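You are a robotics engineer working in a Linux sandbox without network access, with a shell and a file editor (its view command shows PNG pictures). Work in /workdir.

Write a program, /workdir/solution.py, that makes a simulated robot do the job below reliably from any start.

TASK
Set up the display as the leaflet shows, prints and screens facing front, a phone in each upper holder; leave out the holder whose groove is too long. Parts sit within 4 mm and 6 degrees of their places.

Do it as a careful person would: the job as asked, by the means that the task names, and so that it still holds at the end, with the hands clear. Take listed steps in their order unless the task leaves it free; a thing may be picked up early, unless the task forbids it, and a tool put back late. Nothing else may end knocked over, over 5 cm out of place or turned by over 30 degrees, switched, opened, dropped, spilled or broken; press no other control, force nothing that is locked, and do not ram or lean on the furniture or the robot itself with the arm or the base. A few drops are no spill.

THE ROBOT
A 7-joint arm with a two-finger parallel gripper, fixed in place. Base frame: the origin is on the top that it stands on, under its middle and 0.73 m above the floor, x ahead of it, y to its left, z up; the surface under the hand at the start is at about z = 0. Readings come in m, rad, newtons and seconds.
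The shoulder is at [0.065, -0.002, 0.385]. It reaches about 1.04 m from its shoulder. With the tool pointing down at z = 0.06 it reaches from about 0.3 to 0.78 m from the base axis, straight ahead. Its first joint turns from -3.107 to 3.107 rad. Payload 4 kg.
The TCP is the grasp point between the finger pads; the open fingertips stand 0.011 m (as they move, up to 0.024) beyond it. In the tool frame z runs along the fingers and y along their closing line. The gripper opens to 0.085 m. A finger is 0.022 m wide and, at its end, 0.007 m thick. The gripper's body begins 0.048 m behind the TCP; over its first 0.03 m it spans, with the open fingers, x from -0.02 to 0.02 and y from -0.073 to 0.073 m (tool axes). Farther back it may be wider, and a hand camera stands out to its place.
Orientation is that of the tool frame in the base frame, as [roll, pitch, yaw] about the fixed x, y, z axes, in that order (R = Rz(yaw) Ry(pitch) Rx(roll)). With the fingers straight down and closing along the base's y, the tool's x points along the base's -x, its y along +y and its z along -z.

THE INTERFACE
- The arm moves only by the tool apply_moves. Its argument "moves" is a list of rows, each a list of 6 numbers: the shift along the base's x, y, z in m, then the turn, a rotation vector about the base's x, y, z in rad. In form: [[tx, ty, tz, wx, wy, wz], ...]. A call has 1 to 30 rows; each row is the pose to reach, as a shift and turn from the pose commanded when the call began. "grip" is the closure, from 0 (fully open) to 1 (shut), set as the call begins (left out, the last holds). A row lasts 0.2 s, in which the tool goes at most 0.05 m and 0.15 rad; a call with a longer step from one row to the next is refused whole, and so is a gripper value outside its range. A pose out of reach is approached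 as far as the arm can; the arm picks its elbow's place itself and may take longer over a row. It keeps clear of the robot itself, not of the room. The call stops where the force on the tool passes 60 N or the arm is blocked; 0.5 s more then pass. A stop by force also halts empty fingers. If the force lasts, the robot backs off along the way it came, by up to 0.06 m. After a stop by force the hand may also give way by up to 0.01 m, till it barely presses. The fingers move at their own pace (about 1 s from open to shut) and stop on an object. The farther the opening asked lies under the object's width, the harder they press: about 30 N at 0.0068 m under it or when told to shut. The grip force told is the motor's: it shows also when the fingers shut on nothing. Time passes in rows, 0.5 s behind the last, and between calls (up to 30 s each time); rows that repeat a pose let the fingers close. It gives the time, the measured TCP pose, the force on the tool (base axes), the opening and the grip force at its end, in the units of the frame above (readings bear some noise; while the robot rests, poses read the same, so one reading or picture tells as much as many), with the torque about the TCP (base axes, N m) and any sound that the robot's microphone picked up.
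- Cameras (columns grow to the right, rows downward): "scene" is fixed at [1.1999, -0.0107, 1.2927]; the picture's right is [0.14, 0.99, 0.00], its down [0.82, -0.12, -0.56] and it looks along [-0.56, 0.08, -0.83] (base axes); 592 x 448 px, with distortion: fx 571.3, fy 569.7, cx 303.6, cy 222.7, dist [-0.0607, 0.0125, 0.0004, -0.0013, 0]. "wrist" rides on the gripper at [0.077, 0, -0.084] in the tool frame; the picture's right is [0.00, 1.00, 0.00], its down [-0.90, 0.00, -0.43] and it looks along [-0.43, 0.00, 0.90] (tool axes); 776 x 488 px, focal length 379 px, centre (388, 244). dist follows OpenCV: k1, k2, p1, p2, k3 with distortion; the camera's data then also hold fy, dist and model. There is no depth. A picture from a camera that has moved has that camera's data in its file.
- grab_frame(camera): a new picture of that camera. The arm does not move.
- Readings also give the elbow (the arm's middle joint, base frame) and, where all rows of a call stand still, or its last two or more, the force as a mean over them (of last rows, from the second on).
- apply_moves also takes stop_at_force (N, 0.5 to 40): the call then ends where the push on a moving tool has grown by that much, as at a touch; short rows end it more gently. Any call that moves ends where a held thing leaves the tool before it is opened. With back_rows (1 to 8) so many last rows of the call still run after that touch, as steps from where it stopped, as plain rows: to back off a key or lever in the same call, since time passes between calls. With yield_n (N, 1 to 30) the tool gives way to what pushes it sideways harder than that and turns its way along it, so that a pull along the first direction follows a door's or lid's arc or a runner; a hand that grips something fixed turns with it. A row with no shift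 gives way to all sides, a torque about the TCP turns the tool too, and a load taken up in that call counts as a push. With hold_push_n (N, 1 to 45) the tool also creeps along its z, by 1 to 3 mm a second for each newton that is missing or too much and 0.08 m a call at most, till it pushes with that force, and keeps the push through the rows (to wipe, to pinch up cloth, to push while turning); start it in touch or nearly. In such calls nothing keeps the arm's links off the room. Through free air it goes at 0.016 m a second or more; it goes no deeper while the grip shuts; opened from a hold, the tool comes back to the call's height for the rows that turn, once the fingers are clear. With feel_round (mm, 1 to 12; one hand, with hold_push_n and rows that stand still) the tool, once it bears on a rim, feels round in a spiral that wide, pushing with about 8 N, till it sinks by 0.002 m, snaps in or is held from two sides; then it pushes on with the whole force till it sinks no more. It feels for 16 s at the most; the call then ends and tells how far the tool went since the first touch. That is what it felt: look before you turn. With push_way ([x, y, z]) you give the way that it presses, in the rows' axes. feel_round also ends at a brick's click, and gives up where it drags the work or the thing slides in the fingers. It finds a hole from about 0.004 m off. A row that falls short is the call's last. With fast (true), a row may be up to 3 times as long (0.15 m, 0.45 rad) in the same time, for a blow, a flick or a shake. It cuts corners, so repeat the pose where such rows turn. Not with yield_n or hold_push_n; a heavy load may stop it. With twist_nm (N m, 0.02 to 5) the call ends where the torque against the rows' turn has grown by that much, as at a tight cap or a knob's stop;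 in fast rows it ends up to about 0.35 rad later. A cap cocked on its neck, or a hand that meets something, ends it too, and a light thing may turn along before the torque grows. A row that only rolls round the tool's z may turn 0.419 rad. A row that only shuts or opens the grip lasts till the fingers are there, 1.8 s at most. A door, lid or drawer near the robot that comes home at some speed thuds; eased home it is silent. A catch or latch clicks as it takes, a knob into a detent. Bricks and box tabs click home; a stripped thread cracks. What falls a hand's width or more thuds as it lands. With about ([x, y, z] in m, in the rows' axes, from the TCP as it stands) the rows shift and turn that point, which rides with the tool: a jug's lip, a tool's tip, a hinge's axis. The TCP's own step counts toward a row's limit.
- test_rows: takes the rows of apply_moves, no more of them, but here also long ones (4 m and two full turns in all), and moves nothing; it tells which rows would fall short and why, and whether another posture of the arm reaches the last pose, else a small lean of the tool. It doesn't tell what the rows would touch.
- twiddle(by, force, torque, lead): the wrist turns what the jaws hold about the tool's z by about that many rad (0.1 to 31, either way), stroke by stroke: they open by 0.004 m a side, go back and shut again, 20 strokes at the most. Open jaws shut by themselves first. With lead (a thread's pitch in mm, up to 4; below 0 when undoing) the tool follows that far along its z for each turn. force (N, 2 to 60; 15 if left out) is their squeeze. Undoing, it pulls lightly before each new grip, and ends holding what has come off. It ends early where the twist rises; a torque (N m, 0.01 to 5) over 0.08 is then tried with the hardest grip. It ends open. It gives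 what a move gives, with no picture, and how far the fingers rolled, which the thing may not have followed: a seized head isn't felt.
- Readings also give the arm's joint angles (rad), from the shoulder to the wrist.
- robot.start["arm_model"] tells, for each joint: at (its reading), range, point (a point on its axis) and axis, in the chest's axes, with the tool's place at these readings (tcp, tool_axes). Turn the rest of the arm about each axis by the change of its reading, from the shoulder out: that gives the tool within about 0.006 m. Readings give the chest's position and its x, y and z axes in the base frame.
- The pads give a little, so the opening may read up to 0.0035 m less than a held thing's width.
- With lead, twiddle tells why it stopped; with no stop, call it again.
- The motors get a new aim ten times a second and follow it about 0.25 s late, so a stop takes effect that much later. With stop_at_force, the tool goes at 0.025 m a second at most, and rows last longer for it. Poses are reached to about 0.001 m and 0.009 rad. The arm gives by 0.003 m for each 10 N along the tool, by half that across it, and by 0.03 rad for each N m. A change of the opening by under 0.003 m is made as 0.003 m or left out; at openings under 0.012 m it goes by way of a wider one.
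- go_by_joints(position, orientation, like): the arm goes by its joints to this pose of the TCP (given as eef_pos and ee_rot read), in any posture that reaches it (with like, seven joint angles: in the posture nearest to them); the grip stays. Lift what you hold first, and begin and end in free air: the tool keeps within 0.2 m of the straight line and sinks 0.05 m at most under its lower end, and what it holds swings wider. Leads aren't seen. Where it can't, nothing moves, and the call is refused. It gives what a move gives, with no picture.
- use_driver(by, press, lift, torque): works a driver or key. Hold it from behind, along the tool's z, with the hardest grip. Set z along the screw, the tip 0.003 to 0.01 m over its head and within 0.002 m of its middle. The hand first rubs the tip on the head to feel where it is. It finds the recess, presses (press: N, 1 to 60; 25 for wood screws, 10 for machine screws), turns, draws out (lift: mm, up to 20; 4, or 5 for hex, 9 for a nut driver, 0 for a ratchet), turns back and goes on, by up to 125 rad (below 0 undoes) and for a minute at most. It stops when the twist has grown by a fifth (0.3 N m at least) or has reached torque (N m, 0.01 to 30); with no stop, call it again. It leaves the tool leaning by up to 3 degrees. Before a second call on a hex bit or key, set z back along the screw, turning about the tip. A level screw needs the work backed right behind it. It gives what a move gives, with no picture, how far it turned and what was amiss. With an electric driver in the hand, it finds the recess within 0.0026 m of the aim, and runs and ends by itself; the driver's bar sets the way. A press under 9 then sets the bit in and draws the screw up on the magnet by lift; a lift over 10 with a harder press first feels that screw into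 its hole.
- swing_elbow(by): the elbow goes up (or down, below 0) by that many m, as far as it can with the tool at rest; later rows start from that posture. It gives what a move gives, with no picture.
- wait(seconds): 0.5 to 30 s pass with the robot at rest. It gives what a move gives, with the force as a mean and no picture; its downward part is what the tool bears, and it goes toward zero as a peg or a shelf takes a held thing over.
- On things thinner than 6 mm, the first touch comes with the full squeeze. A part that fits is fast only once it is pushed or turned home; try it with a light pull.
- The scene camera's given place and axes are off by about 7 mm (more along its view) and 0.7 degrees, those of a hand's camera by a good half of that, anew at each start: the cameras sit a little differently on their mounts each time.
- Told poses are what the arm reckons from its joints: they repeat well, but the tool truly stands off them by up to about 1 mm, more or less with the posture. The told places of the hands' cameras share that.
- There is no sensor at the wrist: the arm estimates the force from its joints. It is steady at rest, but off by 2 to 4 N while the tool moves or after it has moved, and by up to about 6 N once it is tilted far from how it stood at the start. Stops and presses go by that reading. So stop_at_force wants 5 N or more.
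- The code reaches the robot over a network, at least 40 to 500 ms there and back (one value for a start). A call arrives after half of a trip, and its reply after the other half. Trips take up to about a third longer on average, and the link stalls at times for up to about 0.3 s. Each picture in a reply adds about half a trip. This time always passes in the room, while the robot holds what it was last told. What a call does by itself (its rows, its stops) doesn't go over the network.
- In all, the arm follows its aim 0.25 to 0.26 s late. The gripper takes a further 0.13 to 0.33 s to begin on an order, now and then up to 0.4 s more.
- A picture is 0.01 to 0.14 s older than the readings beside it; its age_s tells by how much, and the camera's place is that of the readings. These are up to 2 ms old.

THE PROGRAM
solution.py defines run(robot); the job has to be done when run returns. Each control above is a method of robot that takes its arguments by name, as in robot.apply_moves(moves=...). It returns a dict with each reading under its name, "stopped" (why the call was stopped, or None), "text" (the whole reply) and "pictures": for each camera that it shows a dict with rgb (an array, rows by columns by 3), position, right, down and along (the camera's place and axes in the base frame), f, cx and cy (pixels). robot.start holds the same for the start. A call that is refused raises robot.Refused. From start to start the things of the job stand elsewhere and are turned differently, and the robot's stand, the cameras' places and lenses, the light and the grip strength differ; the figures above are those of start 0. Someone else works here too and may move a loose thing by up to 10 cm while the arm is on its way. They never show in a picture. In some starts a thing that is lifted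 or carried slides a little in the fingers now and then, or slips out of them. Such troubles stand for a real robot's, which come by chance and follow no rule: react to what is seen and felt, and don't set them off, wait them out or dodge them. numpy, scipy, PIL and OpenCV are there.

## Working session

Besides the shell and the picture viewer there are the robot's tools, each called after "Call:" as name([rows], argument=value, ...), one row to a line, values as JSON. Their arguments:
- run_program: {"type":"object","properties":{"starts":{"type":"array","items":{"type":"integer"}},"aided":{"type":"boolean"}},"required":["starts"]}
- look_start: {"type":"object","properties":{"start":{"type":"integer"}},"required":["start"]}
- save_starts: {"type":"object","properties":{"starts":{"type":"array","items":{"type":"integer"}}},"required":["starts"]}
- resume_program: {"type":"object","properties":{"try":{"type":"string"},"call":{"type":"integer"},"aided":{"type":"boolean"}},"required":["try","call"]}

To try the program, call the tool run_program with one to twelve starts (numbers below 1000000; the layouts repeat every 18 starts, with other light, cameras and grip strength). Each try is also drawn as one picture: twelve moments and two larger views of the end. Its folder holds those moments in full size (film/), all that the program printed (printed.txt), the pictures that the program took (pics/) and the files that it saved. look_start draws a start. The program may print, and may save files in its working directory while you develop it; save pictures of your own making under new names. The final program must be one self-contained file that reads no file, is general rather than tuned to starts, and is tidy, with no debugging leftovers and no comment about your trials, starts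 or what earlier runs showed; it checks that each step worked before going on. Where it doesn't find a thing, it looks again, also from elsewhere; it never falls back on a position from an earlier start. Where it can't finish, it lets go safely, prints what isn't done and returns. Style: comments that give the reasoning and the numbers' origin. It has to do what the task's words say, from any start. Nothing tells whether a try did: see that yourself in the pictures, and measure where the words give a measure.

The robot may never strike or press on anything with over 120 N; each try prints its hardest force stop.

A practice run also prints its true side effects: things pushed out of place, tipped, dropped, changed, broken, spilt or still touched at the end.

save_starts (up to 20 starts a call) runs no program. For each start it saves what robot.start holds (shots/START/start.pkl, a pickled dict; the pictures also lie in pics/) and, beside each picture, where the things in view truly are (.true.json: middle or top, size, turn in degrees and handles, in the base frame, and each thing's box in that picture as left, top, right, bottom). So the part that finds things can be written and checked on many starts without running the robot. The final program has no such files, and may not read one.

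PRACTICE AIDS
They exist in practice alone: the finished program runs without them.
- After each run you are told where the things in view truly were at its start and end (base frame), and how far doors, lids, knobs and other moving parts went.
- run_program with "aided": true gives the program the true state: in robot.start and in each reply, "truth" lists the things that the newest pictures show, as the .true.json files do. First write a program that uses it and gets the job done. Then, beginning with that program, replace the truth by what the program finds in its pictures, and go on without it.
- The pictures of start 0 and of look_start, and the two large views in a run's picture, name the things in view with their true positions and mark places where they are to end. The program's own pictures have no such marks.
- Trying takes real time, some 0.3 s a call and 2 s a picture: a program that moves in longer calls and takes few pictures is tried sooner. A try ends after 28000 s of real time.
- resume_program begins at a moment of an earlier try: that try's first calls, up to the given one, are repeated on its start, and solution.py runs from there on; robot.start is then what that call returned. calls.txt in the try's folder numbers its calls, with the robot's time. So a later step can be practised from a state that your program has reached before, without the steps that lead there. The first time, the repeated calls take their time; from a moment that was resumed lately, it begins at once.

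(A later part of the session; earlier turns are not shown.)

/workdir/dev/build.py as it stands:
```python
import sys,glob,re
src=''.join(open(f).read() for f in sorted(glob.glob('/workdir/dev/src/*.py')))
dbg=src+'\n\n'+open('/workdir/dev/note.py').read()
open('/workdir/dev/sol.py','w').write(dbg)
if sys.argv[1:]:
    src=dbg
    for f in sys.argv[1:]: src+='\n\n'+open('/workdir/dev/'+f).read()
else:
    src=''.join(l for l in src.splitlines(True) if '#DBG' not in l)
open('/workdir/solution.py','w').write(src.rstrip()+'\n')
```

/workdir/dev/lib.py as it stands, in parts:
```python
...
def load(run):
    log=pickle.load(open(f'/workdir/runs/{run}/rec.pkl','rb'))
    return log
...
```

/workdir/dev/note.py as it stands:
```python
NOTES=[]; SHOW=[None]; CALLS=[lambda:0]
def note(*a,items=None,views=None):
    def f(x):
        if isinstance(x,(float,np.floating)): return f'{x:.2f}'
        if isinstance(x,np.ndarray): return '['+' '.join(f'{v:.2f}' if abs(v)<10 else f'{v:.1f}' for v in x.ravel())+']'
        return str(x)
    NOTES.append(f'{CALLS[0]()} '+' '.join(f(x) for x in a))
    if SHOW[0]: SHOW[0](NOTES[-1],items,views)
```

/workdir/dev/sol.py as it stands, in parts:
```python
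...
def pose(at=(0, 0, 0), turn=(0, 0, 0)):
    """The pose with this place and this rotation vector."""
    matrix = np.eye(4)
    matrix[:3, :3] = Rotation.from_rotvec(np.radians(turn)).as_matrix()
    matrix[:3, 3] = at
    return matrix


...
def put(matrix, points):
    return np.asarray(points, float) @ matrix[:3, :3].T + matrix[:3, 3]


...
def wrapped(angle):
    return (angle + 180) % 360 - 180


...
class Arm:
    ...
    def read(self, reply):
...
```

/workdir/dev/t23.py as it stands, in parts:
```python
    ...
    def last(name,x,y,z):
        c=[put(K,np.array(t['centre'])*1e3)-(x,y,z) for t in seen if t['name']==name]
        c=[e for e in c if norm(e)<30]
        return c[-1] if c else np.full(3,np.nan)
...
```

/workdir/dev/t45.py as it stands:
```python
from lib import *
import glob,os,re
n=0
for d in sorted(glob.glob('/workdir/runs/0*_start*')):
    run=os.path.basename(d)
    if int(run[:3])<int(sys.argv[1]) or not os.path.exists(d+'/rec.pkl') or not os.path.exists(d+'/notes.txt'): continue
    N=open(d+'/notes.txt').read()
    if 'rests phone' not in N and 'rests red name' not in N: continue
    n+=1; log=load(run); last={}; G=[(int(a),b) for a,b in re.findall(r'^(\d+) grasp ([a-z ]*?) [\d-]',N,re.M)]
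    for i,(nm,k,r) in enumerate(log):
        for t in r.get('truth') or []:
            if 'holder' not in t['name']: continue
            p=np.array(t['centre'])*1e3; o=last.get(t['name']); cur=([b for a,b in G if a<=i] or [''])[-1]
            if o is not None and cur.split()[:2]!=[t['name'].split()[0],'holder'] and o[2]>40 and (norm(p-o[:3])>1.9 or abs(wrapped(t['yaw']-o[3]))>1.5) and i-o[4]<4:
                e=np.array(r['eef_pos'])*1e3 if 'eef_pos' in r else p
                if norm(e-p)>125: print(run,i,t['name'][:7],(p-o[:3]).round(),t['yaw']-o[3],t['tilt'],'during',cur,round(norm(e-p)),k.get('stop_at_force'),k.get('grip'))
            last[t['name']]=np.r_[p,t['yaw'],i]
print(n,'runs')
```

Call:
run_program(starts=[136,137,138,139,140,141,142,143,144,145,146,147], aided=true)

```text
start 136: the program ran to its end; ended at 642 s after 332 calls; force stops 0; side effects: none; picture: runs/050_start136/film.png
truly, at the start (base frame, m): display riser middle [0.383, 0.058, 0.057], turned 135.0 degrees; display riser middle [0.342, 0.099, 0.057], turned 135.0 degrees; display shelf middle [0.534, 0.049, 0.029], turned -135.0 degrees; green sign middle [0.431, 0.144, 0.062], turned 135.0 degrees; dummy phone middle [0.022, 0.397, 0.085], turned 135.0 degrees; yellow phone holder middle [0.124, 0.456, 0.033], turned 45.0 degrees; yellow name tile middle [0.555, 0.212, 0.027], turned 135.0 degrees; dummy phone middle [-0.059, 0.479, 0.085], turned 135.0 degrees; purple phone holder middle [0.138, 0.598, 0.033], turned 45.0 degrees; purple name tile middle [0.502, 0.265, 0.027], turned 135.0 degrees; white phone holder middle [0.194, 0.529, 0.033], turned 152.0 degrees; white name tile middle [0.513, 0.169, 0.027], turned 135.0 degrees; red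 phone holder middle [-0.004, 0.583, 0.032], turned 45.0 degrees; red name tile middle [0.46, 0.222, 0.027], turned 135.0 degrees; display leaflet middle [0.32, -0.169, 0.133], turned 133.0 degrees
truly, at the end (base frame, m): display riser middle [0.31, 0.154, 0.061], turned 135.0 degrees; display riser middle [0.119, 0.346, 0.061], turned 135.0 degrees; display shelf middle [0.215, 0.25, 0.112], turned 135.0 degrees; green sign middle [0.215, 0.251, 0.165], turned 135.0 degrees; dummy phone middle [0.256, 0.17, 0.179], turned 135.0 degrees; yellow phone holder middle [0.266, 0.181, 0.125], turned 45.0 degrees; yellow name tile middle [0.308, 0.223, 0.114], turned 135.0 degrees; dummy phone middle [0.133, 0.289, 0.179], turned 135.0 degrees; purple phone holder middle [0.144, 0.301, 0.125], turned 45.0 degrees; purple name tile middle [0.188, 0.343, 0.114], turned 135.0 degrees; white phone holder middle [0.337, 0.288, 0.048], turned 45.0 degrees; white name tile middle [0.378, 0.329, 0.037], turned 135.0 degrees; red phone holder middle [0.252, 0.372, 0.047], turned 45.0 degrees; red name tile middle [0.293, 0.414, 0.037], turned 135.0 degrees; display plinth middle [0.259, 0.295, 0.021], turned 135.0 degrees; display ware board middle [0.274, 0.309, 0.021], turned 135.0 degrees
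The display is set up.

start 137: the program ran to its end; ended at 698 s after 359 calls; force stops 0; side effects: none; picture: runs/050_start137/film.png
truly, at the start (base frame, m): display riser middle [0.362, -0.38, 0.057], turned 90.0 degrees; display riser middle [0.362, -0.322, 0.057], turned 90.0 degrees; display shelf middle [0.462, -0.493, 0.029], turned -180.0 degrees; green sign middle [0.457, -0.353, 0.062], turned 90.0 degrees; dummy phone middle [0.347, 0.115, 0.085], turned 90.0 degrees; yellow phone holder middle [0.443, 0.1, 0.033], turned 91.0 degrees; yellow name tile middle [0.592, -0.393, 0.027], turned 90.0 degrees; dummy phone middle [0.347, 0.23, 0.085], turned 90.0 degrees; purple phone holder middle [0.57, 0.175, 0.033], turned 0.0 degrees; purple name tile middle [0.592, -0.318, 0.027], turned 90.0 degrees; white phone holder middle [0.541, 0.08, 0.033], turned -77.0 degrees; white name tile middle [0.532, -0.393, 0.027], turned 90.0 degrees; red phone holder middle [0.45, 0.247, 0.032], turned 13.0 degrees; red name tile middle [0.532, -0.318, 0.027], turned 90.0 degrees; display leaflet middle [0.15, -0.492, 0.133], turned 89.0 degrees; display plinth middle [0.442, -0.125, 0.021], turned 90.0 degrees
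truly, at the end (base frame, m): display riser middle [0.379, -0.26, 0.061], turned 90.0 degrees; display shelf middle [0.379, -0.126, 0.112], turned 90.0 degrees; green sign middle [0.379, -0.125, 0.165], turned 90.0 degrees; dummy phone middle [0.353, -0.21, 0.179], turned 90.0 degrees; yellow phone holder middle [0.367, -0.211, 0.125], turned -1.0 degrees; yellow name tile middle [0.426, -0.211, 0.114], turned 90.0 degrees; dummy phone middle [0.35, -0.04, 0.179], turned 90.0 degrees; purple phone holder middle [0.366, -0.039, 0.125], turned 0.0 degrees; purple name tile middle [0.425, -0.04, 0.114], turned 90.0 degrees; white phone holder middle [0.492, -0.185, 0.048], turned 0.0 degrees; white name tile middle [0.55, -0.185, 0.037], turned 90.0 degrees; red phone holder middle [0.492, -0.064, 0.047], turned -1.0 degrees; red name tile middle [0.55, -0.064, 0.037], turned 90.0 degrees; display plinth middle [0.442, -0.125, 0.021], turned 90.0 degrees; display ware board middle [0.462, -0.125, 0.021], turned 90.0 degrees
white holder: it slipped out of the fingers
The display is set up.

start 138: the program ran to its end; ended at 660 s after 342 calls; force stops 0; side effects: none; picture: runs/050_start138/film.png
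truly, at the start (base frame, m): display riser middle [0.419, -0.048, 0.057], turned 135.0 degrees; display riser middle [0.378, -0.007, 0.057], turned 135.0 degrees; display shelf middle [0.624, -0.09, 0.029], turned -130.0 degrees; green sign middle [0.467, 0.038, 0.062], turned 135.0 degrees; dummy phone middle [0.058, 0.291, 0.085], turned 135.0 degrees; yellow phone holder middle [0.159, 0.35, 0.033], turned 45.0 degrees; yellow name tile middle [0.59, 0.105, 0.027], turned 135.0 degrees; dummy phone middle [-0.023, 0.373, 0.085], turned 135.0 degrees; purple phone holder middle [0.173, 0.492, 0.033], turned 45.0 degrees; purple name tile middle [0.537, 0.158, 0.027], turned 135.0 degrees; white phone holder middle [0.237, 0.428, 0.033], turned 45.0 degrees; white name tile middle [0.548, 0.063, 0.027], turned 135.0 degrees; red phone holder middle [0.045, 0.472, 0.032], turned -37.0 degrees; red name tile middle [0.495, 0.116, 0.027], turned 135.0 degrees; display plinth middle [0.295, 0.189, 0.021], turned 135.0 degrees; display ware board middle [0.309, 0.203, 0.021], turned 135.0 degrees
truly, at the end (base frame, m): display riser middle [0.365, 0.068, 0.061], turned 135.0 degrees; display shelf middle [0.27, 0.164, 0.112], turned 135.0 degrees; green sign middle [0.271, 0.164, 0.165], turned 135.0 degrees; dummy phone middle [0.312, 0.084, 0.179], turned 135.0 degrees; yellow phone holder middle [0.322, 0.094, 0.125], turned 45.0 degrees; yellow name tile middle [0.363, 0.136, 0.114], turned 135.0 degrees; dummy phone middle [0.19, 0.204, 0.179], turned 135.0 degrees; purple phone holder middle [0.201, 0.215, 0.125], turned 44.0 degrees; purple name tile middle [0.243, 0.257, 0.114], turned 135.0 degrees; white phone holder middle [0.392, 0.201, 0.048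], turned 45.0 degrees; white name tile middle [0.434, 0.242, 0.037], turned 135.0 degrees; red phone holder middle [0.307, 0.286, 0.047], turned 45.0 degrees; red name tile middle [0.348, 0.327, 0.037], turned 135.0 degrees; display plinth middle [0.314, 0.208, 0.021], turned 135.0 degrees; display ware board middle [0.309, 0.203, 0.021], turned 135.0 degrees
The display is set up.

start 139: the program ran to its end; ended at 710 s after 333 calls; force stops 0; side effects: none; picture: runs/050_start139/film.png
truly, at the start (base frame, m): display riser middle [0.454, -0.013, 0.057], turned 135.0 degrees; display riser middle [0.413, 0.028, 0.057], turned 135.0 degrees; display shelf middle [0.605, -0.022, 0.029], turned -135.0 degrees; green sign middle [0.502, 0.074, 0.062], turned 135.0 degrees; dummy phone middle [0.093, 0.327, 0.085], turned 135.0 degrees; yellow phone holder middle [0.194, 0.385, 0.033], turned 45.0 degrees; yellow name tile middle [0.626, 0.141, 0.027], turned 135.0 degrees; dummy phone middle [0.012, 0.408, 0.085], turned 135.0 degrees; purple phone holder middle [0.208, 0.527, 0.033], turned 45.0 degrees; purple name tile middle [0.573, 0.194, 0.027], turned 135.0 degrees; white phone holder middle [0.272, 0.463, 0.033], turned 45.0 degrees; white name tile middle [0.583, 0.099, 0.027], turned 135.0 degrees; red phone holder middle [0.07, 0.508, 0.032], turned 173.0 degrees; red name tile middle [0.53, 0.152, 0.027], turned 135.0 degrees; display leaflet middle [0.35, -0.228, 0.133], turned 141.0 degrees
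truly, at the end (base frame, m): display riser middle [0.382, 0.084, 0.061], turned 135.0 degrees; display shelf middle [0.287, 0.18, 0.112], turned 135.0 degrees; green sign middle [0.287, 0.18, 0.165], turned 135.0 degrees; dummy phone middle [0.328, 0.1, 0.179], turned 134.0 degrees; yellow phone holder middle [0.338, 0.11, 0.125], turned 44.0 degrees; yellow name tile middle [0.38, 0.152, 0.114], turned 135.0 degrees; dummy phone middle [0.207, 0.219, 0.179], turned 136.0 degrees; purple phone holder middle [0.217, 0.231, 0.125], turned 46.0 degrees; purple name tile middle [0.26, 0.272, 0.114], turned 135.0 degrees; white phone holder middle [0.409, 0.217, 0.048], turned 45.0 degrees; white name tile middle [0.45, 0.258, 0.037], turned 135.0 degrees; red phone holder middle [0.324, 0.302, 0.047], turned 45.0 degrees; red name tile middle [0.365, 0.343, 0.037], turned 135.0 degrees; display plinth middle [0.33, 0.224, 0.021], turned 135.0 degrees; display ware board middle [0.344, 0.238, 0.021], turned 135.0 degrees
The display is set up.

start 140: the program ran to its end; ended at 749 s after 358 calls; force stops 0; side effects: none; picture: runs/050_start140/film.png
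truly, at the start (base frame, m): display riser middle [0.383, -0.013, 0.057], turned 135.0 degrees; display riser middle [0.342, 0.028, 0.057], turned 135.0 degrees; display shelf middle [0.534, -0.022, 0.029], turned -135.0 degrees; green sign middle [0.431, 0.074, 0.062], turned 135.0 degrees; dummy phone middle [0.022, 0.327, 0.085], turned 135.0 degrees; yellow phone holder middle [0.113, 0.396, 0.033], turned 160.0 degrees; yellow name tile middle [0.555, 0.141, 0.027], turned 135.0 degrees; dummy phone middle [-0.059, 0.408, 0.085], turned 135.0 degrees; purple phone holder middle [0.138, 0.527, 0.033], turned 45.0 degrees; purple name tile middle [0.502, 0.194, 0.027], turned 135.0 degrees; white phone holder middle [0.201, 0.463, 0.033], turned 45.0 degrees; white name tile middle [0.513, 0.098, 0.027], turned 135.0 degrees; red phone holder middle [-0.004, 0.513, 0.032], turned 45.0 degrees; red name tile middle [0.46, 0.152, 0.027], turned 135.0 degrees; display plinth middle [0.259, 0.224, 0.021], turned 135.0 degrees; display ware board middle [0.274, 0.238, 0.021], turned 135.0 degrees
truly, at the end (base frame, m): display riser middle [0.326, 0.1, 0.061], turned 135.0 degrees; display shelf middle [0.231, 0.195, 0.112], turned 135.0 degrees; green sign middle [0.231, 0.195, 0.165], turned 135.0 degrees; dummy phone middle [0.273, 0.116, 0.179], turned 136.0 degrees; yellow phone holder middle [0.283, 0.126, 0.125], turned 46.0 degrees; yellow name tile middle [0.324, 0.168, 0.114], turned 135.0 degrees; dummy phone middle [0.15, 0.235, 0.179], turned 135.0 degrees; purple phone holder middle [0.161, 0.246, 0.125], turned 45.0 degrees; purple name tile middle [0.203, 0.288, 0.114], turned 135.0 degrees; white phone holder middle [0.353, 0.233, 0.048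], turned 45.0 degrees; white name tile middle [0.395, 0.274, 0.037], turned 135.0 degrees; red phone holder middle [0.268, 0.318, 0.047], turned 44.0 degrees; red name tile middle [0.309, 0.358, 0.037], turned 135.0 degrees; display plinth middle [0.275, 0.24, 0.021], turned 135.0 degrees; display ware board middle [0.274, 0.239, 0.021], turned 135.0 degrees
The display is set up.

start 141: the program ran to its end; ended at 803 s after 363 calls; force stops 0; side effects: none; picture: runs/050_start141/film.png
truly, at the start (base frame, m): display riser middle [0.212, -0.28, 0.057], turned 90.0 degrees; display riser middle [0.212, -0.222, 0.057], turned 90.0 degrees; display shelf middle [0.362, -0.472, 0.028], turned -180.0 degrees; green sign middle [0.307, -0.253, 0.062], turned 90.0 degrees; dummy phone middle [0.197, 0.215, 0.085], turned 90.0 degrees; yellow phone holder middle [0.297, 0.199, 0.033], turned -119.0 degrees; yellow name tile middle [0.442, -0.293, 0.027], turned 90.0 degrees; dummy phone middle [0.197, 0.33, 0.085], turned 90.0 degrees; purple phone holder middle [0.42, 0.275, 0.033], turned 0.0 degrees; purple name tile middle [0.442, -0.218, 0.027], turned 90.0 degrees; white phone holder middle [0.42, 0.185, 0.033], turned 0.0 degrees; white name tile middle [0.382, -0.293, 0.027], turned 90.0 degrees; red phone holder middle [0.31, 0.365, 0.032], turned 0.0 degrees; red name tile middle [0.382, -0.218, 0.027], turned 90.0 degrees; display ware board middle [0.312, -0.025, 0.021], turned 90.0 degrees; display plinth middle [0.292, -0.025, 0.021], turned 90.0 degrees
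truly, at the end (base frame, m): display riser middle [0.228, -0.16, 0.061], turned 90.0 degrees; display shelf middle [0.228, -0.025, 0.112], turned 90.0 degrees; green sign middle [0.228, -0.024, 0.165], turned 90.0 degrees; dummy phone middle [0.201, -0.11, 0.179], turned 90.0 degrees; yellow phone holder middle [0.215, -0.111, 0.125], turned 0.0 degrees; yellow name tile middle [0.274, -0.109, 0.114], turned 90.0 degrees; dummy phone middle [0.198, 0.06, 0.179], turned 90.0 degrees; purple phone holder middle [0.214, 0.061, 0.125], turned 0.0 degrees; purple name tile middle [0.274, 0.06, 0.114], turned 90.0 degrees; white phone holder middle [0.342, -0.085, 0.048], turned 0.0 degrees; white name tile middle [0.4, -0.085, 0.037], turned 90.0 degrees; red phone holder middle [0.341, 0.035, 0.047], turned 0.0 degrees; red name tile middle [0.4, 0.035, 0.037], turned 90.0 degrees; display plinth middle [0.292, -0.025, 0.021], turned 90.0 degrees; display ware board middle [0.312, -0.025, 0.021], turned 90.0 degrees
shelf: it slipped out of the fingers
The display is set up.

start 142: the program ran to its end; ended at 700 s after 350 calls; force stops 0; side effects: none; picture: runs/050_start142/film.png
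truly, at the start (base frame, m): display riser middle [0.383, -0.013, 0.057], turned 135.0 degrees; display riser middle [0.342, 0.028, 0.057], turned 135.0 degrees; display shelf middle [0.607, -0.036, 0.029], turned 53.0 degrees; green sign middle [0.431, 0.074, 0.062], turned 135.0 degrees; dummy phone middle [0.022, 0.327, 0.085], turned 135.0 degrees; yellow phone holder middle [0.113, 0.395, 0.033], turned -148.0 degrees; yellow name tile middle [0.555, 0.141, 0.027], turned 135.0 degrees; dummy phone middle [-0.059, 0.408, 0.085], turned 135.0 degrees; purple phone holder middle [0.138, 0.527, 0.033], turned 45.0 degrees; purple name tile middle [0.502, 0.194, 0.027], turned 135.0 degrees; white phone holder middle [0.201, 0.463, 0.033], turned 45.0 degrees; white name tile middle [0.513, 0.098, 0.027], turned 135.0 degrees; red phone holder middle [-0.004, 0.513, 0.032], turned 45.0 degrees; red name tile middle [0.46, 0.152, 0.027], turned 135.0 degrees; display plinth middle [0.259, 0.224, 0.021], turned 135.0 degrees; display ware board middle [0.274, 0.238, 0.021], turned 135.0 degrees
truly, at the end (base frame, m): display riser middle [0.327, 0.1, 0.061], turned 135.0 degrees; display shelf middle [0.231, 0.196, 0.112], turned 135.0 degrees; green sign middle [0.232, 0.196, 0.165], turned 135.0 degrees; dummy phone middle [0.273, 0.117, 0.179], turned 135.0 degrees; yellow phone holder middle [0.283, 0.127, 0.125], turned 45.0 degrees; yellow name tile middle [0.324, 0.169, 0.114], turned 135.0 degrees; dummy phone middle [0.151, 0.235, 0.179], turned 135.0 degrees; purple phone holder middle [0.161, 0.247, 0.125], turned 45.0 degrees; purple name tile middle [0.204, 0.289, 0.114], turned 135.0 degrees; white phone holder middle [0.354, 0.233, 0.048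], turned 45.0 degrees; white name tile middle [0.395, 0.275, 0.037], turned 135.0 degrees; red phone holder middle [0.269, 0.318, 0.047], turned 45.0 degrees; red name tile middle [0.31, 0.359, 0.037], turned 135.0 degrees; display plinth middle [0.276, 0.24, 0.021], turned 135.0 degrees; display ware board middle [0.274, 0.239, 0.021], turned 135.0 degrees
The display is set up.

start 143: the program ran to its end; ended at 828 s after 349 calls; force stops 0; side effects: none; picture: runs/050_start143/film.png
truly, at the start (base frame, m): display riser middle [0.212, -0.38, 0.057], turned 90.0 degrees; display riser middle [0.212, -0.322, 0.057], turned 90.0 degrees; display shelf middle [0.312, -0.493, 0.029], turned 180.0 degrees; green sign middle [0.307, -0.353, 0.062], turned 90.0 degrees; dummy phone middle [0.197, 0.115, 0.085], turned 90.0 degrees; yellow phone holder middle [0.31, 0.085, 0.033], turned 0.0 degrees; yellow name tile middle [0.442, -0.393, 0.027], turned 90.0 degrees; dummy phone middle [0.197, 0.23, 0.085], turned 90.0 degrees; purple phone holder middle [0.42, 0.175, 0.033], turned 0.0 degrees; purple name tile middle [0.442, -0.318, 0.027], turned 90.0 degrees; white phone holder middle [0.42, 0.085, 0.033], turned 0.0 degrees; white name tile middle [0.382, -0.393, 0.027], turned 90.0 degrees; red phone holder middle [0.31, 0.265, 0.032], turned 0.0 degrees; red name tile middle [0.382, -0.318, 0.027], turned 90.0 degrees; display plinth middle [0.292, -0.125, 0.021], turned 90.0 degrees; display ware board middle [0.312, -0.125, 0.021], turned 90.0 degrees
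truly, at the end (base frame, m): display riser middle [0.229, -0.26, 0.061], turned 90.0 degrees; display shelf middle [0.23, -0.124, 0.112], turned 90.0 degrees; green sign middle [0.23, -0.124, 0.165], turned 90.0 degrees; dummy phone middle [0.204, -0.21, 0.179], turned 90.0 degrees; yellow phone holder middle [0.218, -0.209, 0.125], turned 0.0 degrees; yellow name tile middle [0.275, -0.209, 0.114], turned 90.0 degrees; dummy phone middle [0.203, -0.039, 0.179], turned 90.0 degrees; purple phone holder middle [0.218, -0.039, 0.125], turned 0.0 degrees; purple name tile middle [0.276, -0.04, 0.114], turned 90.0 degrees; white phone holder middle [0.342, -0.184, 0.048], turned -1.0 degrees; white name tile middle [0.401, -0.185, 0.037], turned 90.0 degrees; red phone holder middle [0.342, -0.065, 0.047], turned -1.0 degrees; red name tile middle [0.401, -0.065, 0.037], turned 90.0 degrees; display plinth middle [0.292, -0.125, 0.021], turned 90.0 degrees; display ware board middle [0.312, -0.125, 0.021], turned 90.0 degrees
The display is set up.

start 144: the program ran to its end; ended at 620 s after 336 calls; force stops 0; side effects: none; picture: runs/050_start144/film.png
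truly, at the start (base frame, m): display riser middle [0.454, -0.013, 0.057], turned 135.0 degrees; display riser middle [0.413, 0.028, 0.057], turned 135.0 degrees; display shelf middle [0.605, -0.022, 0.029], turned -135.0 degrees; green sign middle [0.502, 0.074, 0.062], turned 135.0 degrees; dummy phone middle [0.093, 0.327, 0.085], turned 135.0 degrees; yellow phone holder middle [0.194, 0.385, 0.033], turned 45.0 degrees; yellow name tile middle [0.626, 0.141, 0.027], turned 135.0 degrees; dummy phone middle [0.012, 0.408, 0.085], turned 135.0 degrees; purple phone holder middle [0.208, 0.527, 0.033], turned 45.0 degrees; purple name tile middle [0.573, 0.194, 0.027], turned 135.0 degrees; white phone holder middle [0.272, 0.463, 0.033], turned 45.0 degrees; white name tile middle [0.583, 0.099, 0.027], turned 135.0 degrees; red phone holder middle [0.067, 0.513, 0.032], turned 45.0 degrees; red name tile middle [0.53, 0.152, 0.027], turned 135.0 degrees; display plinth middle [0.33, 0.224, 0.021], turned 135.0 degrees; display ware board middle [0.344, 0.238, 0.021], turned 135.0 degrees
truly, at the end (base frame, m): display riser middle [0.381, 0.084, 0.061], turned 135.0 degrees; display shelf middle [0.286, 0.18, 0.112], turned 135.0 degrees; green sign middle [0.286, 0.18, 0.165], turned 135.0 degrees; dummy phone middle [0.328, 0.101, 0.179], turned 135.0 degrees; yellow phone holder middle [0.338, 0.111, 0.125], turned 45.0 degrees; yellow name tile middle [0.378, 0.153, 0.114], turned 135.0 degrees; dummy phone middle [0.204, 0.219, 0.179], turned 135.0 degrees; purple phone holder middle [0.216, 0.23, 0.125], turned 45.0 degrees; purple name tile middle [0.258, 0.273, 0.114], turned 135.0 degrees; white phone holder middle [0.409, 0.218, 0.048], turned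 45.0 degrees; white name tile middle [0.449, 0.259, 0.037], turned 135.0 degrees; red phone holder middle [0.323, 0.302, 0.047], turned 44.0 degrees; red name tile middle [0.364, 0.344, 0.037], turned 135.0 degrees; display plinth middle [0.33, 0.224, 0.021], turned 135.0 degrees; display ware board middle [0.344, 0.238, 0.021], turned 135.0 degrees
The display is set up.

start 145: the program ran to its end; ended at 663 s after 340 calls; force stops 0; side effects: none; picture: runs/050_start145/film.png
truly, at the start (base frame, m): display riser middle [0.383, -0.013, 0.057], turned 135.0 degrees; display riser middle [0.342, 0.028, 0.057], turned 135.0 degrees; display shelf middle [0.534, -0.022, 0.029], turned -135.0 degrees; green sign middle [0.431, 0.074, 0.062], turned 135.0 degrees; dummy phone middle [0.022, 0.327, 0.085], turned 135.0 degrees; yellow phone holder middle [0.124, 0.385, 0.033], turned 45.0 degrees; yellow name tile middle [0.555, 0.141, 0.027], turned 135.0 degrees; dummy phone middle [-0.059, 0.408, 0.085], turned 135.0 degrees; purple phone holder middle [0.138, 0.527, 0.033], turned 45.0 degrees; purple name tile middle [0.502, 0.194, 0.027], turned 135.0 degrees; white phone holder middle [0.201, 0.463, 0.033], turned 45.0 degrees; white name tile middle [0.513, 0.098, 0.027], turned 135.0 degrees; red phone holder middle [-0.004, 0.513, 0.032], turned 45.0 degrees; red name tile middle [0.46, 0.152, 0.027], turned 135.0 degrees; display plinth middle [0.259, 0.224, 0.021], turned 135.0 degrees; display ware board middle [0.274, 0.238, 0.021], turned 135.0 degrees
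truly, at the end (base frame, m): display riser middle [0.329, 0.102, 0.061], turned 135.0 degrees; display shelf middle [0.234, 0.197, 0.112], turned 135.0 degrees; green sign middle [0.234, 0.197, 0.165], turned 135.0 degrees; dummy phone middle [0.276, 0.117, 0.179], turned 135.0 degrees; yellow phone holder middle [0.286, 0.128, 0.125], turned 45.0 degrees; yellow name tile middle [0.327, 0.17, 0.114], turned 135.0 degrees; dummy phone middle [0.153, 0.235, 0.179], turned 135.0 degrees; purple phone holder middle [0.164, 0.246, 0.125], turned 45.0 degrees; purple name tile middle [0.206, 0.289, 0.114], turned 135.0 degrees; white phone holder middle [0.356, 0.235, 0.048], turned 45.0 degrees; white name tile middle [0.396, 0.276, 0.037], turned 135.0 degrees; red phone holder middle [0.27, 0.318, 0.047], turned 45.0 degrees; red name tile middle [0.311, 0.361, 0.037], turned 136.0 degrees; display plinth middle [0.277, 0.242, 0.021], turned 135.0 degrees; display ware board middle [0.274, 0.239, 0.021], turned 135.0 degrees
The display is set up.

start 146: the program ran to its end; ended at 753 s after 416 calls; force stops 0; side effects: none; picture: runs/050_start146/film.png
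truly, at the start (base frame, m): display riser middle [0.489, -0.048, 0.057], turned 135.0 degrees; display riser middle [0.448, -0.007, 0.057], turned 135.0 degrees; display shelf middle [0.64, -0.057, 0.029], turned -135.0 degrees; green sign middle [0.537, 0.038, 0.062], turned 135.0 degrees; dummy phone middle [0.129, 0.291, 0.085], turned 135.0 degrees; yellow phone holder middle [0.232, 0.345, 0.033], turned -125.0 degrees; yellow name tile middle [0.661, 0.105, 0.027], turned 135.0 degrees; dummy phone middle [0.047, 0.373, 0.085], turned 135.0 degrees; purple phone holder middle [0.244, 0.492, 0.033], turned 45.0 degrees; purple name tile middle [0.608, 0.158, 0.027], turned 135.0 degrees; white phone holder middle [0.308, 0.428, 0.033], turned 45.0 degrees; white name tile middle [0.619, 0.063, 0.027], turned 135.0 degrees; red phone holder middle [0.098, 0.465, 0.032], turned -20.0 degrees; red name tile middle [0.566, 0.116, 0.027], turned 135.0 degrees; display plinth middle [0.366, 0.189, 0.021], turned 135.0 degrees; display ware board middle [0.38, 0.203, 0.021], turned 135.0 degrees
truly, at the end (base frame, m): display riser middle [0.417, 0.048, 0.061], turned 135.0 degrees; display shelf middle [0.322, 0.144, 0.112], turned 135.0 degrees; green sign middle [0.322, 0.144, 0.165], turned 135.0 degrees; dummy phone middle [0.363, 0.063, 0.179], turned 135.0 degrees; yellow phone holder middle [0.372, 0.074, 0.125], turned 45.0 degrees; yellow name tile middle [0.415, 0.115, 0.114], turned 135.0 degrees; dummy phone middle [0.242, 0.183, 0.179], turned 136.0 degrees; purple phone holder middle [0.253, 0.194, 0.125], turned 45.0 degrees; purple name tile middle [0.295, 0.237, 0.114], turned 135.0 degrees; white phone holder middle [0.445, 0.183, 0.048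], turned 45.0 degrees; white name tile middle [0.485, 0.222, 0.037], turned 135.0 degrees; red phone holder middle [0.359, 0.266, 0.047], turned 45.0 degrees; red name tile middle [0.401, 0.308, 0.037], turned 135.0 degrees; display plinth middle [0.366, 0.189, 0.021], turned 135.0 degrees; display ware board middle [0.38, 0.203, 0.021], turned 135.0 degrees
The display is set up.

start 147: the program ran to its end; ended at 742 s after 374 calls; force stops 0; side effects: none; picture: runs/050_start147/film.png
truly, at the start (base frame, m): display riser middle [0.383, -0.013, 0.057], turned 135.0 degrees; display riser middle [0.342, 0.028, 0.057], turned 135.0 degrees; display shelf middle [0.564, -0.069, 0.029], turned 37.0 degrees; green sign middle [0.431, 0.074, 0.062], turned 135.0 degrees; dummy phone middle [0.022, 0.327, 0.085], turned 135.0 degrees; yellow phone holder middle [0.124, 0.385, 0.033], turned 45.0 degrees; yellow name tile middle [0.555, 0.141, 0.027], turned 135.0 degrees; dummy phone middle [-0.059, 0.408, 0.085], turned 135.0 degrees; purple phone holder middle [0.138, 0.527, 0.033], turned 45.0 degrees; purple name tile middle [0.502, 0.194, 0.027], turned 135.0 degrees; white phone holder middle [0.201, 0.463, 0.033], turned 45.0 degrees; white name tile middle [0.513, 0.098, 0.027], turned 135.0 degrees; red phone holder middle [-0.009, 0.495, 0.032], turned 139.0 degrees; red name tile middle [0.46, 0.152, 0.027], turned 135.0 degrees; long yellow phone holder middle [0.072, 0.588, 0.033], turned 45.0 degrees; display plinth middle [0.259, 0.224, 0.021], turned 135.0 degrees
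truly, at the end (base frame, m): display riser middle [0.326, 0.1, 0.061], turned 135.0 degrees; display shelf middle [0.231, 0.196, 0.112], turned 135.0 degrees; green sign middle [0.231, 0.196, 0.165], turned 135.0 degrees; dummy phone middle [0.272, 0.118, 0.179], turned 136.0 degrees; yellow phone holder middle [0.283, 0.128, 0.125], turned 45.0 degrees; yellow name tile middle [0.324, 0.169, 0.114], turned 135.0 degrees; dummy phone middle [0.152, 0.237, 0.179], turned 135.0 degrees; purple phone holder middle [0.163, 0.248, 0.125], turned 45.0 degrees; purple name tile middle [0.204, 0.289, 0.114], turned 135.0 degrees; white phone holder middle [0.354, 0.234, 0.048], turned 45.0 degrees; white name tile middle [0.394, 0.274, 0.037], turned 135.0 degrees; red phone holder middle [0.267, 0.317, 0.047], turned 45.0 degrees; red name tile middle [0.309, 0.358, 0.037], turned 136.0 degrees; display plinth middle [0.275, 0.24, 0.021], turned 135.0 degrees; display ware board middle [0.274, 0.239, 0.021], turned 135.0 degrees
The display is set up.
```

```bash
cd /workdir/dev; python3 verdict.py $(for s in $(seq 136 147); do echo 050_start$s; done) | grep -v "LOW ELBOW"; python3 t45.py 50; cp -r src src_c9b; grep "grasp\|rests" ../runs/050_start146/notes.txt | awk '$2=="grasp"{print $1,$3,$4}' | tr '\n' ';'
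```

```text
== 050_start136 333 dummy phone [-0.1  3.3  0. ] yaw 0 tilt 21
== 050_start137 360 all within 2.4 mm / 2 deg
    152 STOP stopped in row 7: the held thing left the tool; the commanded pose is now the measured one
    153 TROUBLE white holder it slipped out of the fingers
== 050_start138 343 all within 2.4 mm / 2 deg
== 050_start139 334 purple name tile [-1.6 -1.9  0. ] yaw 0 tilt 0
== 050_start140 359 all within 2.4 mm / 2 deg
== 050_start141 364 purple phone holder [1.  2.5 0. ] yaw 0 tilt 0; dummy phone [-0.  4.  0.] yaw 0 tilt 21
    75 STOP stopped in row 5: the held thing left the tool; the commanded pose is now the measured one
    76 TROUBLE shelf it slipped out of the fingers
== 050_start142 351 all within 2.4 mm / 2 deg
== 050_start143 350 all within 2.4 mm / 2 deg
== 050_start144 337 dummy phone [0.6 2.6 0. ] yaw 0 tilt 21
== 050_start145 341 purple phone holder [-2.3  1.6  0. ] yaw 0 tilt 0; dummy phone [-2.7 -0.9  0. ] yaw 0 tilt 20; dummy phone [-2.3  2.6  0. ] yaw 0 tilt 21
== 050_start146 417 dummy phone [-1.6  1.9  0. ] yaw 1 tilt 21
== 050_start147 375 all within 2.4 mm / 2 deg
    2 REFUSED it found no way there; nothing moved
050_start146 228 yellow  [2. 2. 0.] 0.0 0 during purple name tile 179 None 0.3764705882352941
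050_start146 321 purple  [-4. -3.  0.] -1.0 0 during yellow name tile 181 None None
12 runs
25 riser 0.12;44 riser 0.00;64 shelf 0.00;84 sign 0.00;103 yellow holder;123 purple holder;143 white holder;162 red holder;188 yellow name;212 purple name;231 white name;260 red name;293 yellow holder;304 purple holder;315 yellow name;340 purple holder;358 phone 0.00;387 phone 0.48;
```

```bash
cd /workdir/dev; awk '$1>=205 && $1<=358' ../runs/050_start146/notes.txt | grep "rests\|grasp\|down\|fit plinth" | awk '{ if ($2=="rests") { n=split($0,a,"["); split(a[3],b," "); if (b[1]+0<1.6) next } print }' | cut -c1-140; python3 - <<'E'
from lib import *
log=load('050_start146'); last={}
for i,(n,k,r) in enumerate(log):
    for t in r.get('truth') or []:
        if t['name'] in('purple phone holder','yellow phone holder','display shelf','yellow name tile'):
            s=(t['centre'],t['yaw'],t['tilt'])
            if s!=last.get(t['name']) and 208<i<358: print(i,t['name'][:10],*s,end=' | ')
            last[t['name']]=s
E
```

```text
212 fit plinth [-0.05 0.15 -0.14 0.01 0.00 -0.01] 0.95 840
212 rests white holder [0.10 -1.76 -0.06 0.00 0.00 -0.00] [1.77 0.01]
212 grasp purple name tile 0.00 [0.00 0.00 37.0] -90.00 0.00
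227 down [0.00 0.00 0.00] [0.34 -0.20 -0.07] [-0.28 0.10 0.31] [0.60 0.30 3.80]
231 grasp white name tile 0.00 [0.00 0.00 37.0] -90.00 0.00
244 fit plinth [-0.09 0.55 0.21 -0.02 -0.03 0.05] 1.00 346
247 down [0.00 0.00 0.00] [-0.43 -0.15 7.31] [0.09 0.25 -0.01] [0.40 0.50 1.00]
249 down [0.00 0.00 0.00] [-0.10 -0.41 7.10] [-0.19 -0.16 -0.13] [-0.10 0.50 0.80]
254 fit plinth [0.08 -0.03 -0.21 0.01 -0.02 -0.01] 1.00 367
256 down [0.00 0.40 0.00] [-0.12 0.72 0.33] [0.20 0.05 -0.11] [-0.10 0.40 2.00]
260 fit plinth [-0.04 -0.07 0.04 -0.01 -0.01 -0.04] 0.92 185
260 grasp red name tile 0.77 [0.00 0.00 37.0] -90.00 0.00
272 fit plinth [-0.35 -0.13 -0.01 0.03 0.08 0.13] 0.97 345
274 down [0.00 0.00 0.00] [-0.13 -0.38 0.31] [-0.30 -0.05 -0.24] [0.20 0.90 2.60]
278 fit plinth [-0.04 -0.03 0.09 0.01 0.06 -0.07] 0.92 190
284 fit plinth [0.52 -0.30 -0.04 0.01 -0.02 0.02] 0.77 757
284 rests sign [-0.65 0.76 0.52 5.44 0.02 0.09] [4.03 5.44]
284 rests yellow holder [-1.38 -2.92 0.00 -0.00 -0.00 0.60] [3.23 0.60]
284 rests purple holder [0.92 9.42 0.26 2.02 -1.30 3.69] [6.84 4.40]
284 rests white holder [0.00 -1.69 -0.06 0.00 0.00 -0.17] [1.70 0.17]
284 rests yellow name tile [-0.83 -1.28 0.51 -11.4 0.41 0.37] [1.84 11.4]
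293 grasp yellow holder 3.82 [0.00 20.0 26.5] -90.00 0.00
304 grasp purple holder 0.46 [0.00 20.0 26.5] -90.00 0.00
315 grasp yellow name tile 0.37 [0.00 -1.46 36.9] -90.00 6.00
330 down [0.00 0.00 0.00] [-0.30 0.50 -0.28] [-0.00 -0.00 0.25] [-1.10 1.20 1.60]
340 fit plinth [-0.15 -0.04 0.21 -0.00 -0.01 -0.02] 0.80 741
340 rests purple holder [0.49 7.51 0.14 2.37 0.13 0.50] [4.55 2.43]
340 rests white holder [0.08 -1.76 -0.06 0.00 0.00 -0.10] [1.77 0.10]
340 grasp purple holder 0.30 [0.00 20.0 26.5] -90.00 0.00
358 fit plinth [0.05 -0.12 -0.12 0.01 -0.01 0.01] 0.80 741
358 rests white holder [0.18 -1.71 -0.06 0.00 0.00 -0.11] [1.73 0.11]
358 grasp phone 0.00 [-0.00 -0.00 129.6] -90.00 0.00
228 display sh [0.321, 0.144, 0.112] 135.0 0 | 228 yellow pho [0.376, 0.077, 0.125] 45.0 0 | 228 yellow nam [0.413, 0.115, 0.114] 135.0 10 | 228 purple pho [0.247, 0.19, 0.125] 49.0 1 | 246 purple pho [0.247, 0.19, 0.125] 48.0 1 | 298 yellow pho [0.376, 0.076, 0.125] 46.0 0 | 300 yellow pho [0.373, 0.075, 0.125] 46.0 0 | 311 purple pho [0.253, 0.195, 0.125] 45.0 2 | 312 purple pho [0.253, 0.195, 0.125] 45.0 0 | 320 display sh [0.322, 0.143, 0.112] 135.0 0 | 320 yellow pho [0.373, 0.074, 0.125] 46.0 0 | 320 yellow nam [0.414, 0.114, 0.114] 135.0 10 | 320 purple pho [0.253, 0.194, 0.125] 45.0 0 | 321 display sh [0.322, 0.144, 0.112] 135.0 0 | 321 yellow pho [0.373, 0.075, 0.125] 45.0 0 | 321 purple pho [0.249, 0.191, 0.125] 44.0 0 | 322 yellow pho [0.372, 0.074, 0.125] 45.0 0 | 322 yellow nam [0.406, 0.108, 0.163] 135.0 10 | 324 yellow nam [0.406, 0.108, 0.162] 135.0 10 | 325 yellow nam [0.415, 0.117, 0.163] 135.0 1 | 327 yellow nam [0.415, 0.117, 0.133] 135.0 1 | 329 yellow nam [0.415, 0.116, 0.125] 134.0 1 | 330 yellow pho [0.373, 0.074, 0.125] 45.0 0 | 330 yellow nam [0.415, 0.115, 0.114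] 134.0 1 | 331 yellow nam [0.415, 0.115, 0.114] 135.0 1 | 332 yellow nam [0.415, 0.115, 0.114] 135.0 0 | 348 purple pho [0.253, 0.195, 0.126] 44.0 2 | 349 purple pho [0.254, 0.195, 0.125] 44.0 0 | 
```

```bash
cd /workdir/dev; cat > ../solution.py <<'E'
import numpy as np, collections
def run(robot):
    last={}; ev=collections.Counter(); rng=np.random.default_rng(0); cur=np.zeros(3); seat=collections.Counter()
    def go(tag,to,n=None,rest=0,**kw):
        nonlocal cur
        d=np.array(to,float)-cur; n=n or int(np.linalg.norm(d)/1.5)+1
        r=robot.apply_moves(moves=[[*(d*min(k/n,1)/1e3),0,0,0] for k in range(1,n+rest+1)],**kw); cur=np.array(to,float)
        big=0
        for t in r.get('truth') or []:
            if t['name'] in('purple phone holder','yellow phone holder','green sign'):
                p=np.r_[np.array(t['centre'])*1e3,t['tilt']]
                if t['name'] in last: big=max(big,np.linalg.norm(p-last[t['name']]))
                last[t['name']]=p
            if t['name']=='yellow name tile' and tag[1]=='open': seat[tag[0],t['centre'][2],t['tilt']//3*3]+=1
        if big>2: ev[tag]+=1; print(k,tag,round(big),end='; ')
        if r['stopped']: print('STOP',r['stopped'][:50])
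    k=-1; z0=-11
    go(('x','down'),(0,0,z0)); go(('x','open'),(0,0,z0),rest=2,grip=.3765)
    for k in range(160):
        m='AB'[k%2]; o=rng.uniform(-.7,.7,2)
        go((m,'grip'),(0,0,z0),rest=4,grip=.53)
        go((m,'up'),(*o,z0+6))
        go((m,'down'),(*o,z0+(-.5 if m=='A' else 2)))
        go((m,'open'),cur,rest=3,grip=.3765)
        go((m,'back'),(0,0,z0))
    print(); print(dict(ev)); print(dict(seat))
E
```

```text
(no output)
```

Call:
resume_program(try="047_start133", call=200, aided=true)

```text
start 133: the program ran to its end; ended at 1622 s after 802 calls; force stops 0; side effects: none; picture: runs/051_start133/film.png
truly, at the start (base frame, m): display riser middle [0.454, -0.013, 0.057], turned 135.0 degrees; display riser middle [0.413, 0.028, 0.057], turned 135.0 degrees; display shelf middle [0.605, -0.022, 0.029], turned -135.0 degrees; green sign middle [0.502, 0.074, 0.062], turned 135.0 degrees; dummy phone middle [0.093, 0.327, 0.085], turned 135.0 degrees; yellow phone holder middle [0.194, 0.385, 0.033], turned 45.0 degrees; yellow name tile middle [0.626, 0.141, 0.027], turned 135.0 degrees; dummy phone middle [0.012, 0.408, 0.085], turned 135.0 degrees; purple phone holder middle [0.204, 0.504, 0.033], turned -128.0 degrees; purple name tile middle [0.573, 0.194, 0.027], turned 135.0 degrees; white phone holder middle [0.272, 0.463, 0.033], turned 45.0 degrees; white name tile middle [0.583, 0.098, 0.027], turned 135.0 degrees; red phone holder middle [0.072, 0.495, 0.032], turned 31.0 degrees; red name tile middle [0.53, 0.151, 0.027], turned 135.0 degrees; display plinth middle [0.33, 0.224, 0.021], turned 135.0 degrees; display ware board middle [0.344, 0.238, 0.021], turned 135.0 degrees
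truly, at the end (base frame, m): display riser middle [0.382, 0.085, 0.061], turned 135.0 degrees; display shelf middle [0.287, 0.181, 0.112], turned 135.0 degrees; green sign middle [0.287, 0.181, 0.165], turned 135.0 degrees; dummy phone middle [0.093, 0.327, 0.085], turned 135.0 degrees; yellow phone holder middle [0.34, 0.112, 0.125], turned 45.0 degrees; yellow name tile middle [0.379, 0.154, 0.114], turned 135.0 degrees; dummy phone middle [0.012, 0.408, 0.085], turned 135.0 degrees; purple phone holder middle [0.202, 0.214, 0.128], turned 32.0 degrees; purple name tile middle [0.573, 0.194, 0.027], turned 135.0 degrees; white phone holder middle [0.409, 0.218, 0.048], turned 45.0 degrees; white name tile middle [0.583, 0.098, 0.027], turned 135.0 degrees; red phone holder middle [0.324, 0.302, 0.047], turned 44.0 degrees; red name tile middle [0.53, 0.151, 0.027], turned 135.0 degrees; display plinth middle [0.331, 0.225, 0.021], turned 135.0 degrees; display ware board middle [0.344, 0.238, 0.021], turned 135.0 degrees; display leaflet middle [0.355, -0.248, 0.133], turned 144.0 degrees
0 ('A', 'down') 25; 
{('A', 'down'): 1}
{('x', 0.114, 0): 1, ('A', 0.114, 0): 76, ('B', 0.114, 0): 76, ('B', 0.114, 9): 3, ('A', 0.114, 9): 3, ('B', 0.114, 6): 1, ('A', 0.114, 6): 1}
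```

```bash
cd /workdir/dev; python3 build.py; cat > t46.py <<'E'
from lib import *
import glob,os,re
J={'028_start26':171,'035_start38':241,'046_start122':213,'047_start133':201,'050_start146':228}
rows=[]
for d in sorted(glob.glob('/workdir/runs/0*_start*')):
    run=os.path.basename(d)
    if int(run[:3])<28 or not os.path.exists(d+'/rec.pkl') or not os.path.exists(d+'/notes.txt'): continue
    N=open(d+'/notes.txt').read()
    if 'rests phone' not in N and run not in J: continue
    M=[(int(i),np.array(v.split(),float)) for i,v in re.findall(r'^(\d+) rests purple holder \[(.*?)\]',N,re.M)]
    end=J.get(run,1e9); M=[m for i,m in M if i<end and norm(m[:2])<4]
    if not M: continue
    log=load(run); first=int(re.findall(r'^(\d+) rests purple holder',N,re.M)[0]); T=[]
    for i,(n,k,r) in enumerate(log):
        t={x['name']:x for x in r.get('truth') or []}
        if first<=i<end and 'purple phone holder' in t and 'display shelf' in t:
            s=t['display shelf']; K=inv(pose((*np.array(s['centre'][:2])*1e3,0),(0,0,s['yaw'])))
            T.append([*(put(K,np.array(t['purple phone holder']['centre'])*1e3)[:2]-(85,12)),wrapped(t['purple phone holder']['yaw']-s['yaw']+90)])
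    rows.append((run,np.mean(M,0)[[0,1,5]],np.mean(T,0),run in J))
pickle.dump(rows,open('/tmp/rows.pkl','wb'))
for r in rows:
    if r[3]: print(r[0],r[1].round(2),r[2].round(2))
o=[r for r in rows if not r[3]]
for k in (1,2):
    a=np.array([r[k] for r in o]); print(len(o),'others: 10/25/50/75/90 %'); print(np.percentile(a,[10,25,50,75,90],axis=0).T.round(2))
E
python3 t46.py
```

```text
028_start26 [-0.16  0.16  0.17] [0.56 0.02 0.  ]
035_start38 [0.2  1.12 0.57] [0.56 1.44 0.  ]
046_start122 [0.18 1.42 0.23] [-0.15  0.73  0.  ]
047_start133 [-0.08 -0.11  0.6 ] [-0.15 -0.69  0.  ]
050_start146 [0.06 0.28 0.75] [-0.16  0.72  0.  ]
59 others: 10/25/50/75/90 %
[[-0.71 -0.43 -0.05  0.34  0.91]
 [-0.69 -0.16  0.23  0.67  0.99]
 [-0.41 -0.22  0.06  0.39  0.7 ]]
59 others: 10/25/50/75/90 %
[[-0.81 -0.15  0.06  0.58  1.  ]
 [-0.86 -0.35  0.07  0.41  1.07]
 [-1.   -0.94 -0.    0.    0.07]]
```

```bash
cd /workdir/dev; cat > exp13.py <<'E'
import numpy as np, pickle
def run(robot):
    rng=np.random.default_rng(SEED); T={}; out=[]
    c,s=np.cos(np.radians(135)),np.sin(np.radians(135)); R=np.array([[c,-s],[s,c]])
    cur=np.array([-85,17.5,147.1,0.])          # kit x, y, z, yaw of the TCP
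    def go(way,**kw):
        nonlocal cur
        rows=[]; p=cur
        for to,step,rest in way:
            to=np.array(to,float); n=int(max(np.linalg.norm(to[:3]-p[:3])/step,abs(to[3]-p[3])/6))+1
            rows+=[p+(to-p)*min(k/n,1) for k in range(1,n+rest+1)]; p=to
        r=robot.apply_moves(moves=[[*(R@(q-cur)[:2]/1e3),(q-cur)[2]/1e3,0,0,np.radians((q-cur)[3])] for q in rows],**kw); cur=p
        for t in r.get('truth') or []: T[t['name']]=t
        if r['stopped']: raise RuntimeError(r['stopped'])
    def holder():
        t=T['purple phone holder']
        return np.r_[R.T@(np.array(t['centre'][:2])*1e3-(330.3,224.5))-(85,75.5),t['centre'][2]*1e3-125,t['yaw']-45,t['tilt']]
    def at(x,y,z,yaw):
        a=np.radians(yaw); return (85+x-20*np.sin(a),75.5+y+20*np.cos(a),130.5+z,yaw)
    tile=np.array([-85,17.5,136.1,0])
    try:
        go([(tile+(0,0,1.5,0),1.5,0)]); go([(cur,1,3)],grip=1-56/85)
        for k in range(N):
            h=holder()
            if abs(h[2])>8 or h[4]>12 or np.abs(h[:2]).max()>30: print('gone',h); break
            if np.abs(h[:2]).max()<2.5: h[0]=0; h[3]=0
            g=np.array(at(*h[:4])); up=np.array([0,0,1,0])
            go([(cur+up*25,25,0),((*cur[:2],260,0),45,1),((*g[:2],260,g[3]),45,1)])
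            go([(g+up*25,40,1),(g,8,1)],grip=1-69/85)
            go([(g,1,5)],grip=1-52/85)
            x,y,yaw=PICK(rng); e=np.array(at(x,y,0,yaw))
            go([(g+up*6,3,0),(e+up*6,4,1),(e-up*.3,1.5,1)])
            go([(cur,1,3)],grip=1-66/85)
            go([(cur+up*25,12,0),((*cur[:2],260,cur[3]),45,1),((*tile[:2],260,0),45,1)])
            before=holder()
            go([(tile+up*25,40,1),(tile,8,1)],grip=1-57/85)
            go([(tile,1,5)],grip=1-40/85)
            for _ in range(2):
                way=[]
                for j in range(5):
                    o=np.r_[rng.uniform(-.7,.7,2),0,0]; way+=[(tile+o+up*2.5,3.5,1),(tile+o-up*.6,1.6,1)]
                go(way)
            go([(tile,1,3)],grip=1-56/85)
            after=holder(); out.append((x,y,yaw,*before,*after))
            d=np.linalg.norm(after[:2]-before[:2])
            if d>2.2: print(f'{k}: {x:.2f} {y:.2f} {yaw:.2f} -> {d:.0f}',end='; ')
    except RuntimeError as e: print('STOP',str(e)[:80])
    print('cycles',len(out)); pickle.dump(out,open('out.pkl','wb'))
E
(cat exp13.py; echo "SEED=0; N=100; PICK=lambda r:r.uniform(-1,1,3)*(1.3,1.0,1.5)") > ../solution.py
```

```text
(no output)
```

Call:
resume_program(try="047_start133", call=200, aided=true)

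```text
start 133: the program ran to its end; ended at 1255 s after 288 calls; force stops 0; side effects: fair plum is still touched; picture: runs/052_start133/film.png
truly, at the start (base frame, m): display riser middle [0.454, -0.013, 0.057], turned 135.0 degrees; display riser middle [0.413, 0.028, 0.057], turned 135.0 degrees; display shelf middle [0.605, -0.022, 0.029], turned -135.0 degrees; green sign middle [0.502, 0.074, 0.062], turned 135.0 degrees; dummy phone middle [0.093, 0.327, 0.085], turned 135.0 degrees; yellow phone holder middle [0.194, 0.385, 0.033], turned 45.0 degrees; yellow name tile middle [0.626, 0.141, 0.027], turned 135.0 degrees; dummy phone middle [0.012, 0.408, 0.085], turned 135.0 degrees; purple phone holder middle [0.204, 0.504, 0.033], turned -128.0 degrees; purple name tile middle [0.573, 0.194, 0.027], turned 135.0 degrees; white phone holder middle [0.272, 0.463, 0.033], turned 45.0 degrees; white name tile middle [0.583, 0.098, 0.027], turned 135.0 degrees; red phone holder middle [0.072, 0.495, 0.032], turned 31.0 degrees; red name tile middle [0.53, 0.151, 0.027], turned 135.0 degrees; display plinth middle [0.33, 0.224, 0.021], turned 135.0 degrees; display ware board middle [0.344, 0.238, 0.021], turned 135.0 degrees
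truly, at the end (base frame, m): display riser middle [0.382, 0.085, 0.061], turned 135.0 degrees; display shelf middle [0.286, 0.181, 0.112], turned 135.0 degrees; green sign middle [0.287, 0.181, 0.165], turned 135.0 degrees; dummy phone middle [0.093, 0.327, 0.085], turned 135.0 degrees; yellow phone holder middle [0.34, 0.113, 0.125], turned 44.0 degrees; yellow name tile middle [0.379, 0.154, 0.114], turned 135.0 degrees; dummy phone middle [0.012, 0.408, 0.085], turned 135.0 degrees; purple phone holder middle [0.145, 0.148, 0.039], turned -135.0 degrees; purple name tile middle [0.573, 0.194, 0.027], turned 135.0 degrees; white phone holder middle [0.409, 0.218, 0.048], turned 45.0 degrees; white name tile middle [0.583, 0.098, 0.027], turned 135.0 degrees; red phone holder middle [0.323, 0.302, 0.047], turned 44.0 degrees; red name tile middle [0.53, 0.151, 0.027], turned 135.0 degrees; display plinth middle [0.331, 0.225, 0.021], turned 135.0 degrees; display ware board middle [0.344, 0.238, 0.021], turned 135.0 degrees; display leaflet middle [0.355, -0.248, 0.133], turned 144.0 degrees
21: -0.38 0.27 0.53 -> 4; 25: -0.57 0.85 -0.25 -> 110; gone [  -8.06678221  109.62055531  -86.         -180.          113.        ]
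cycles 26
```

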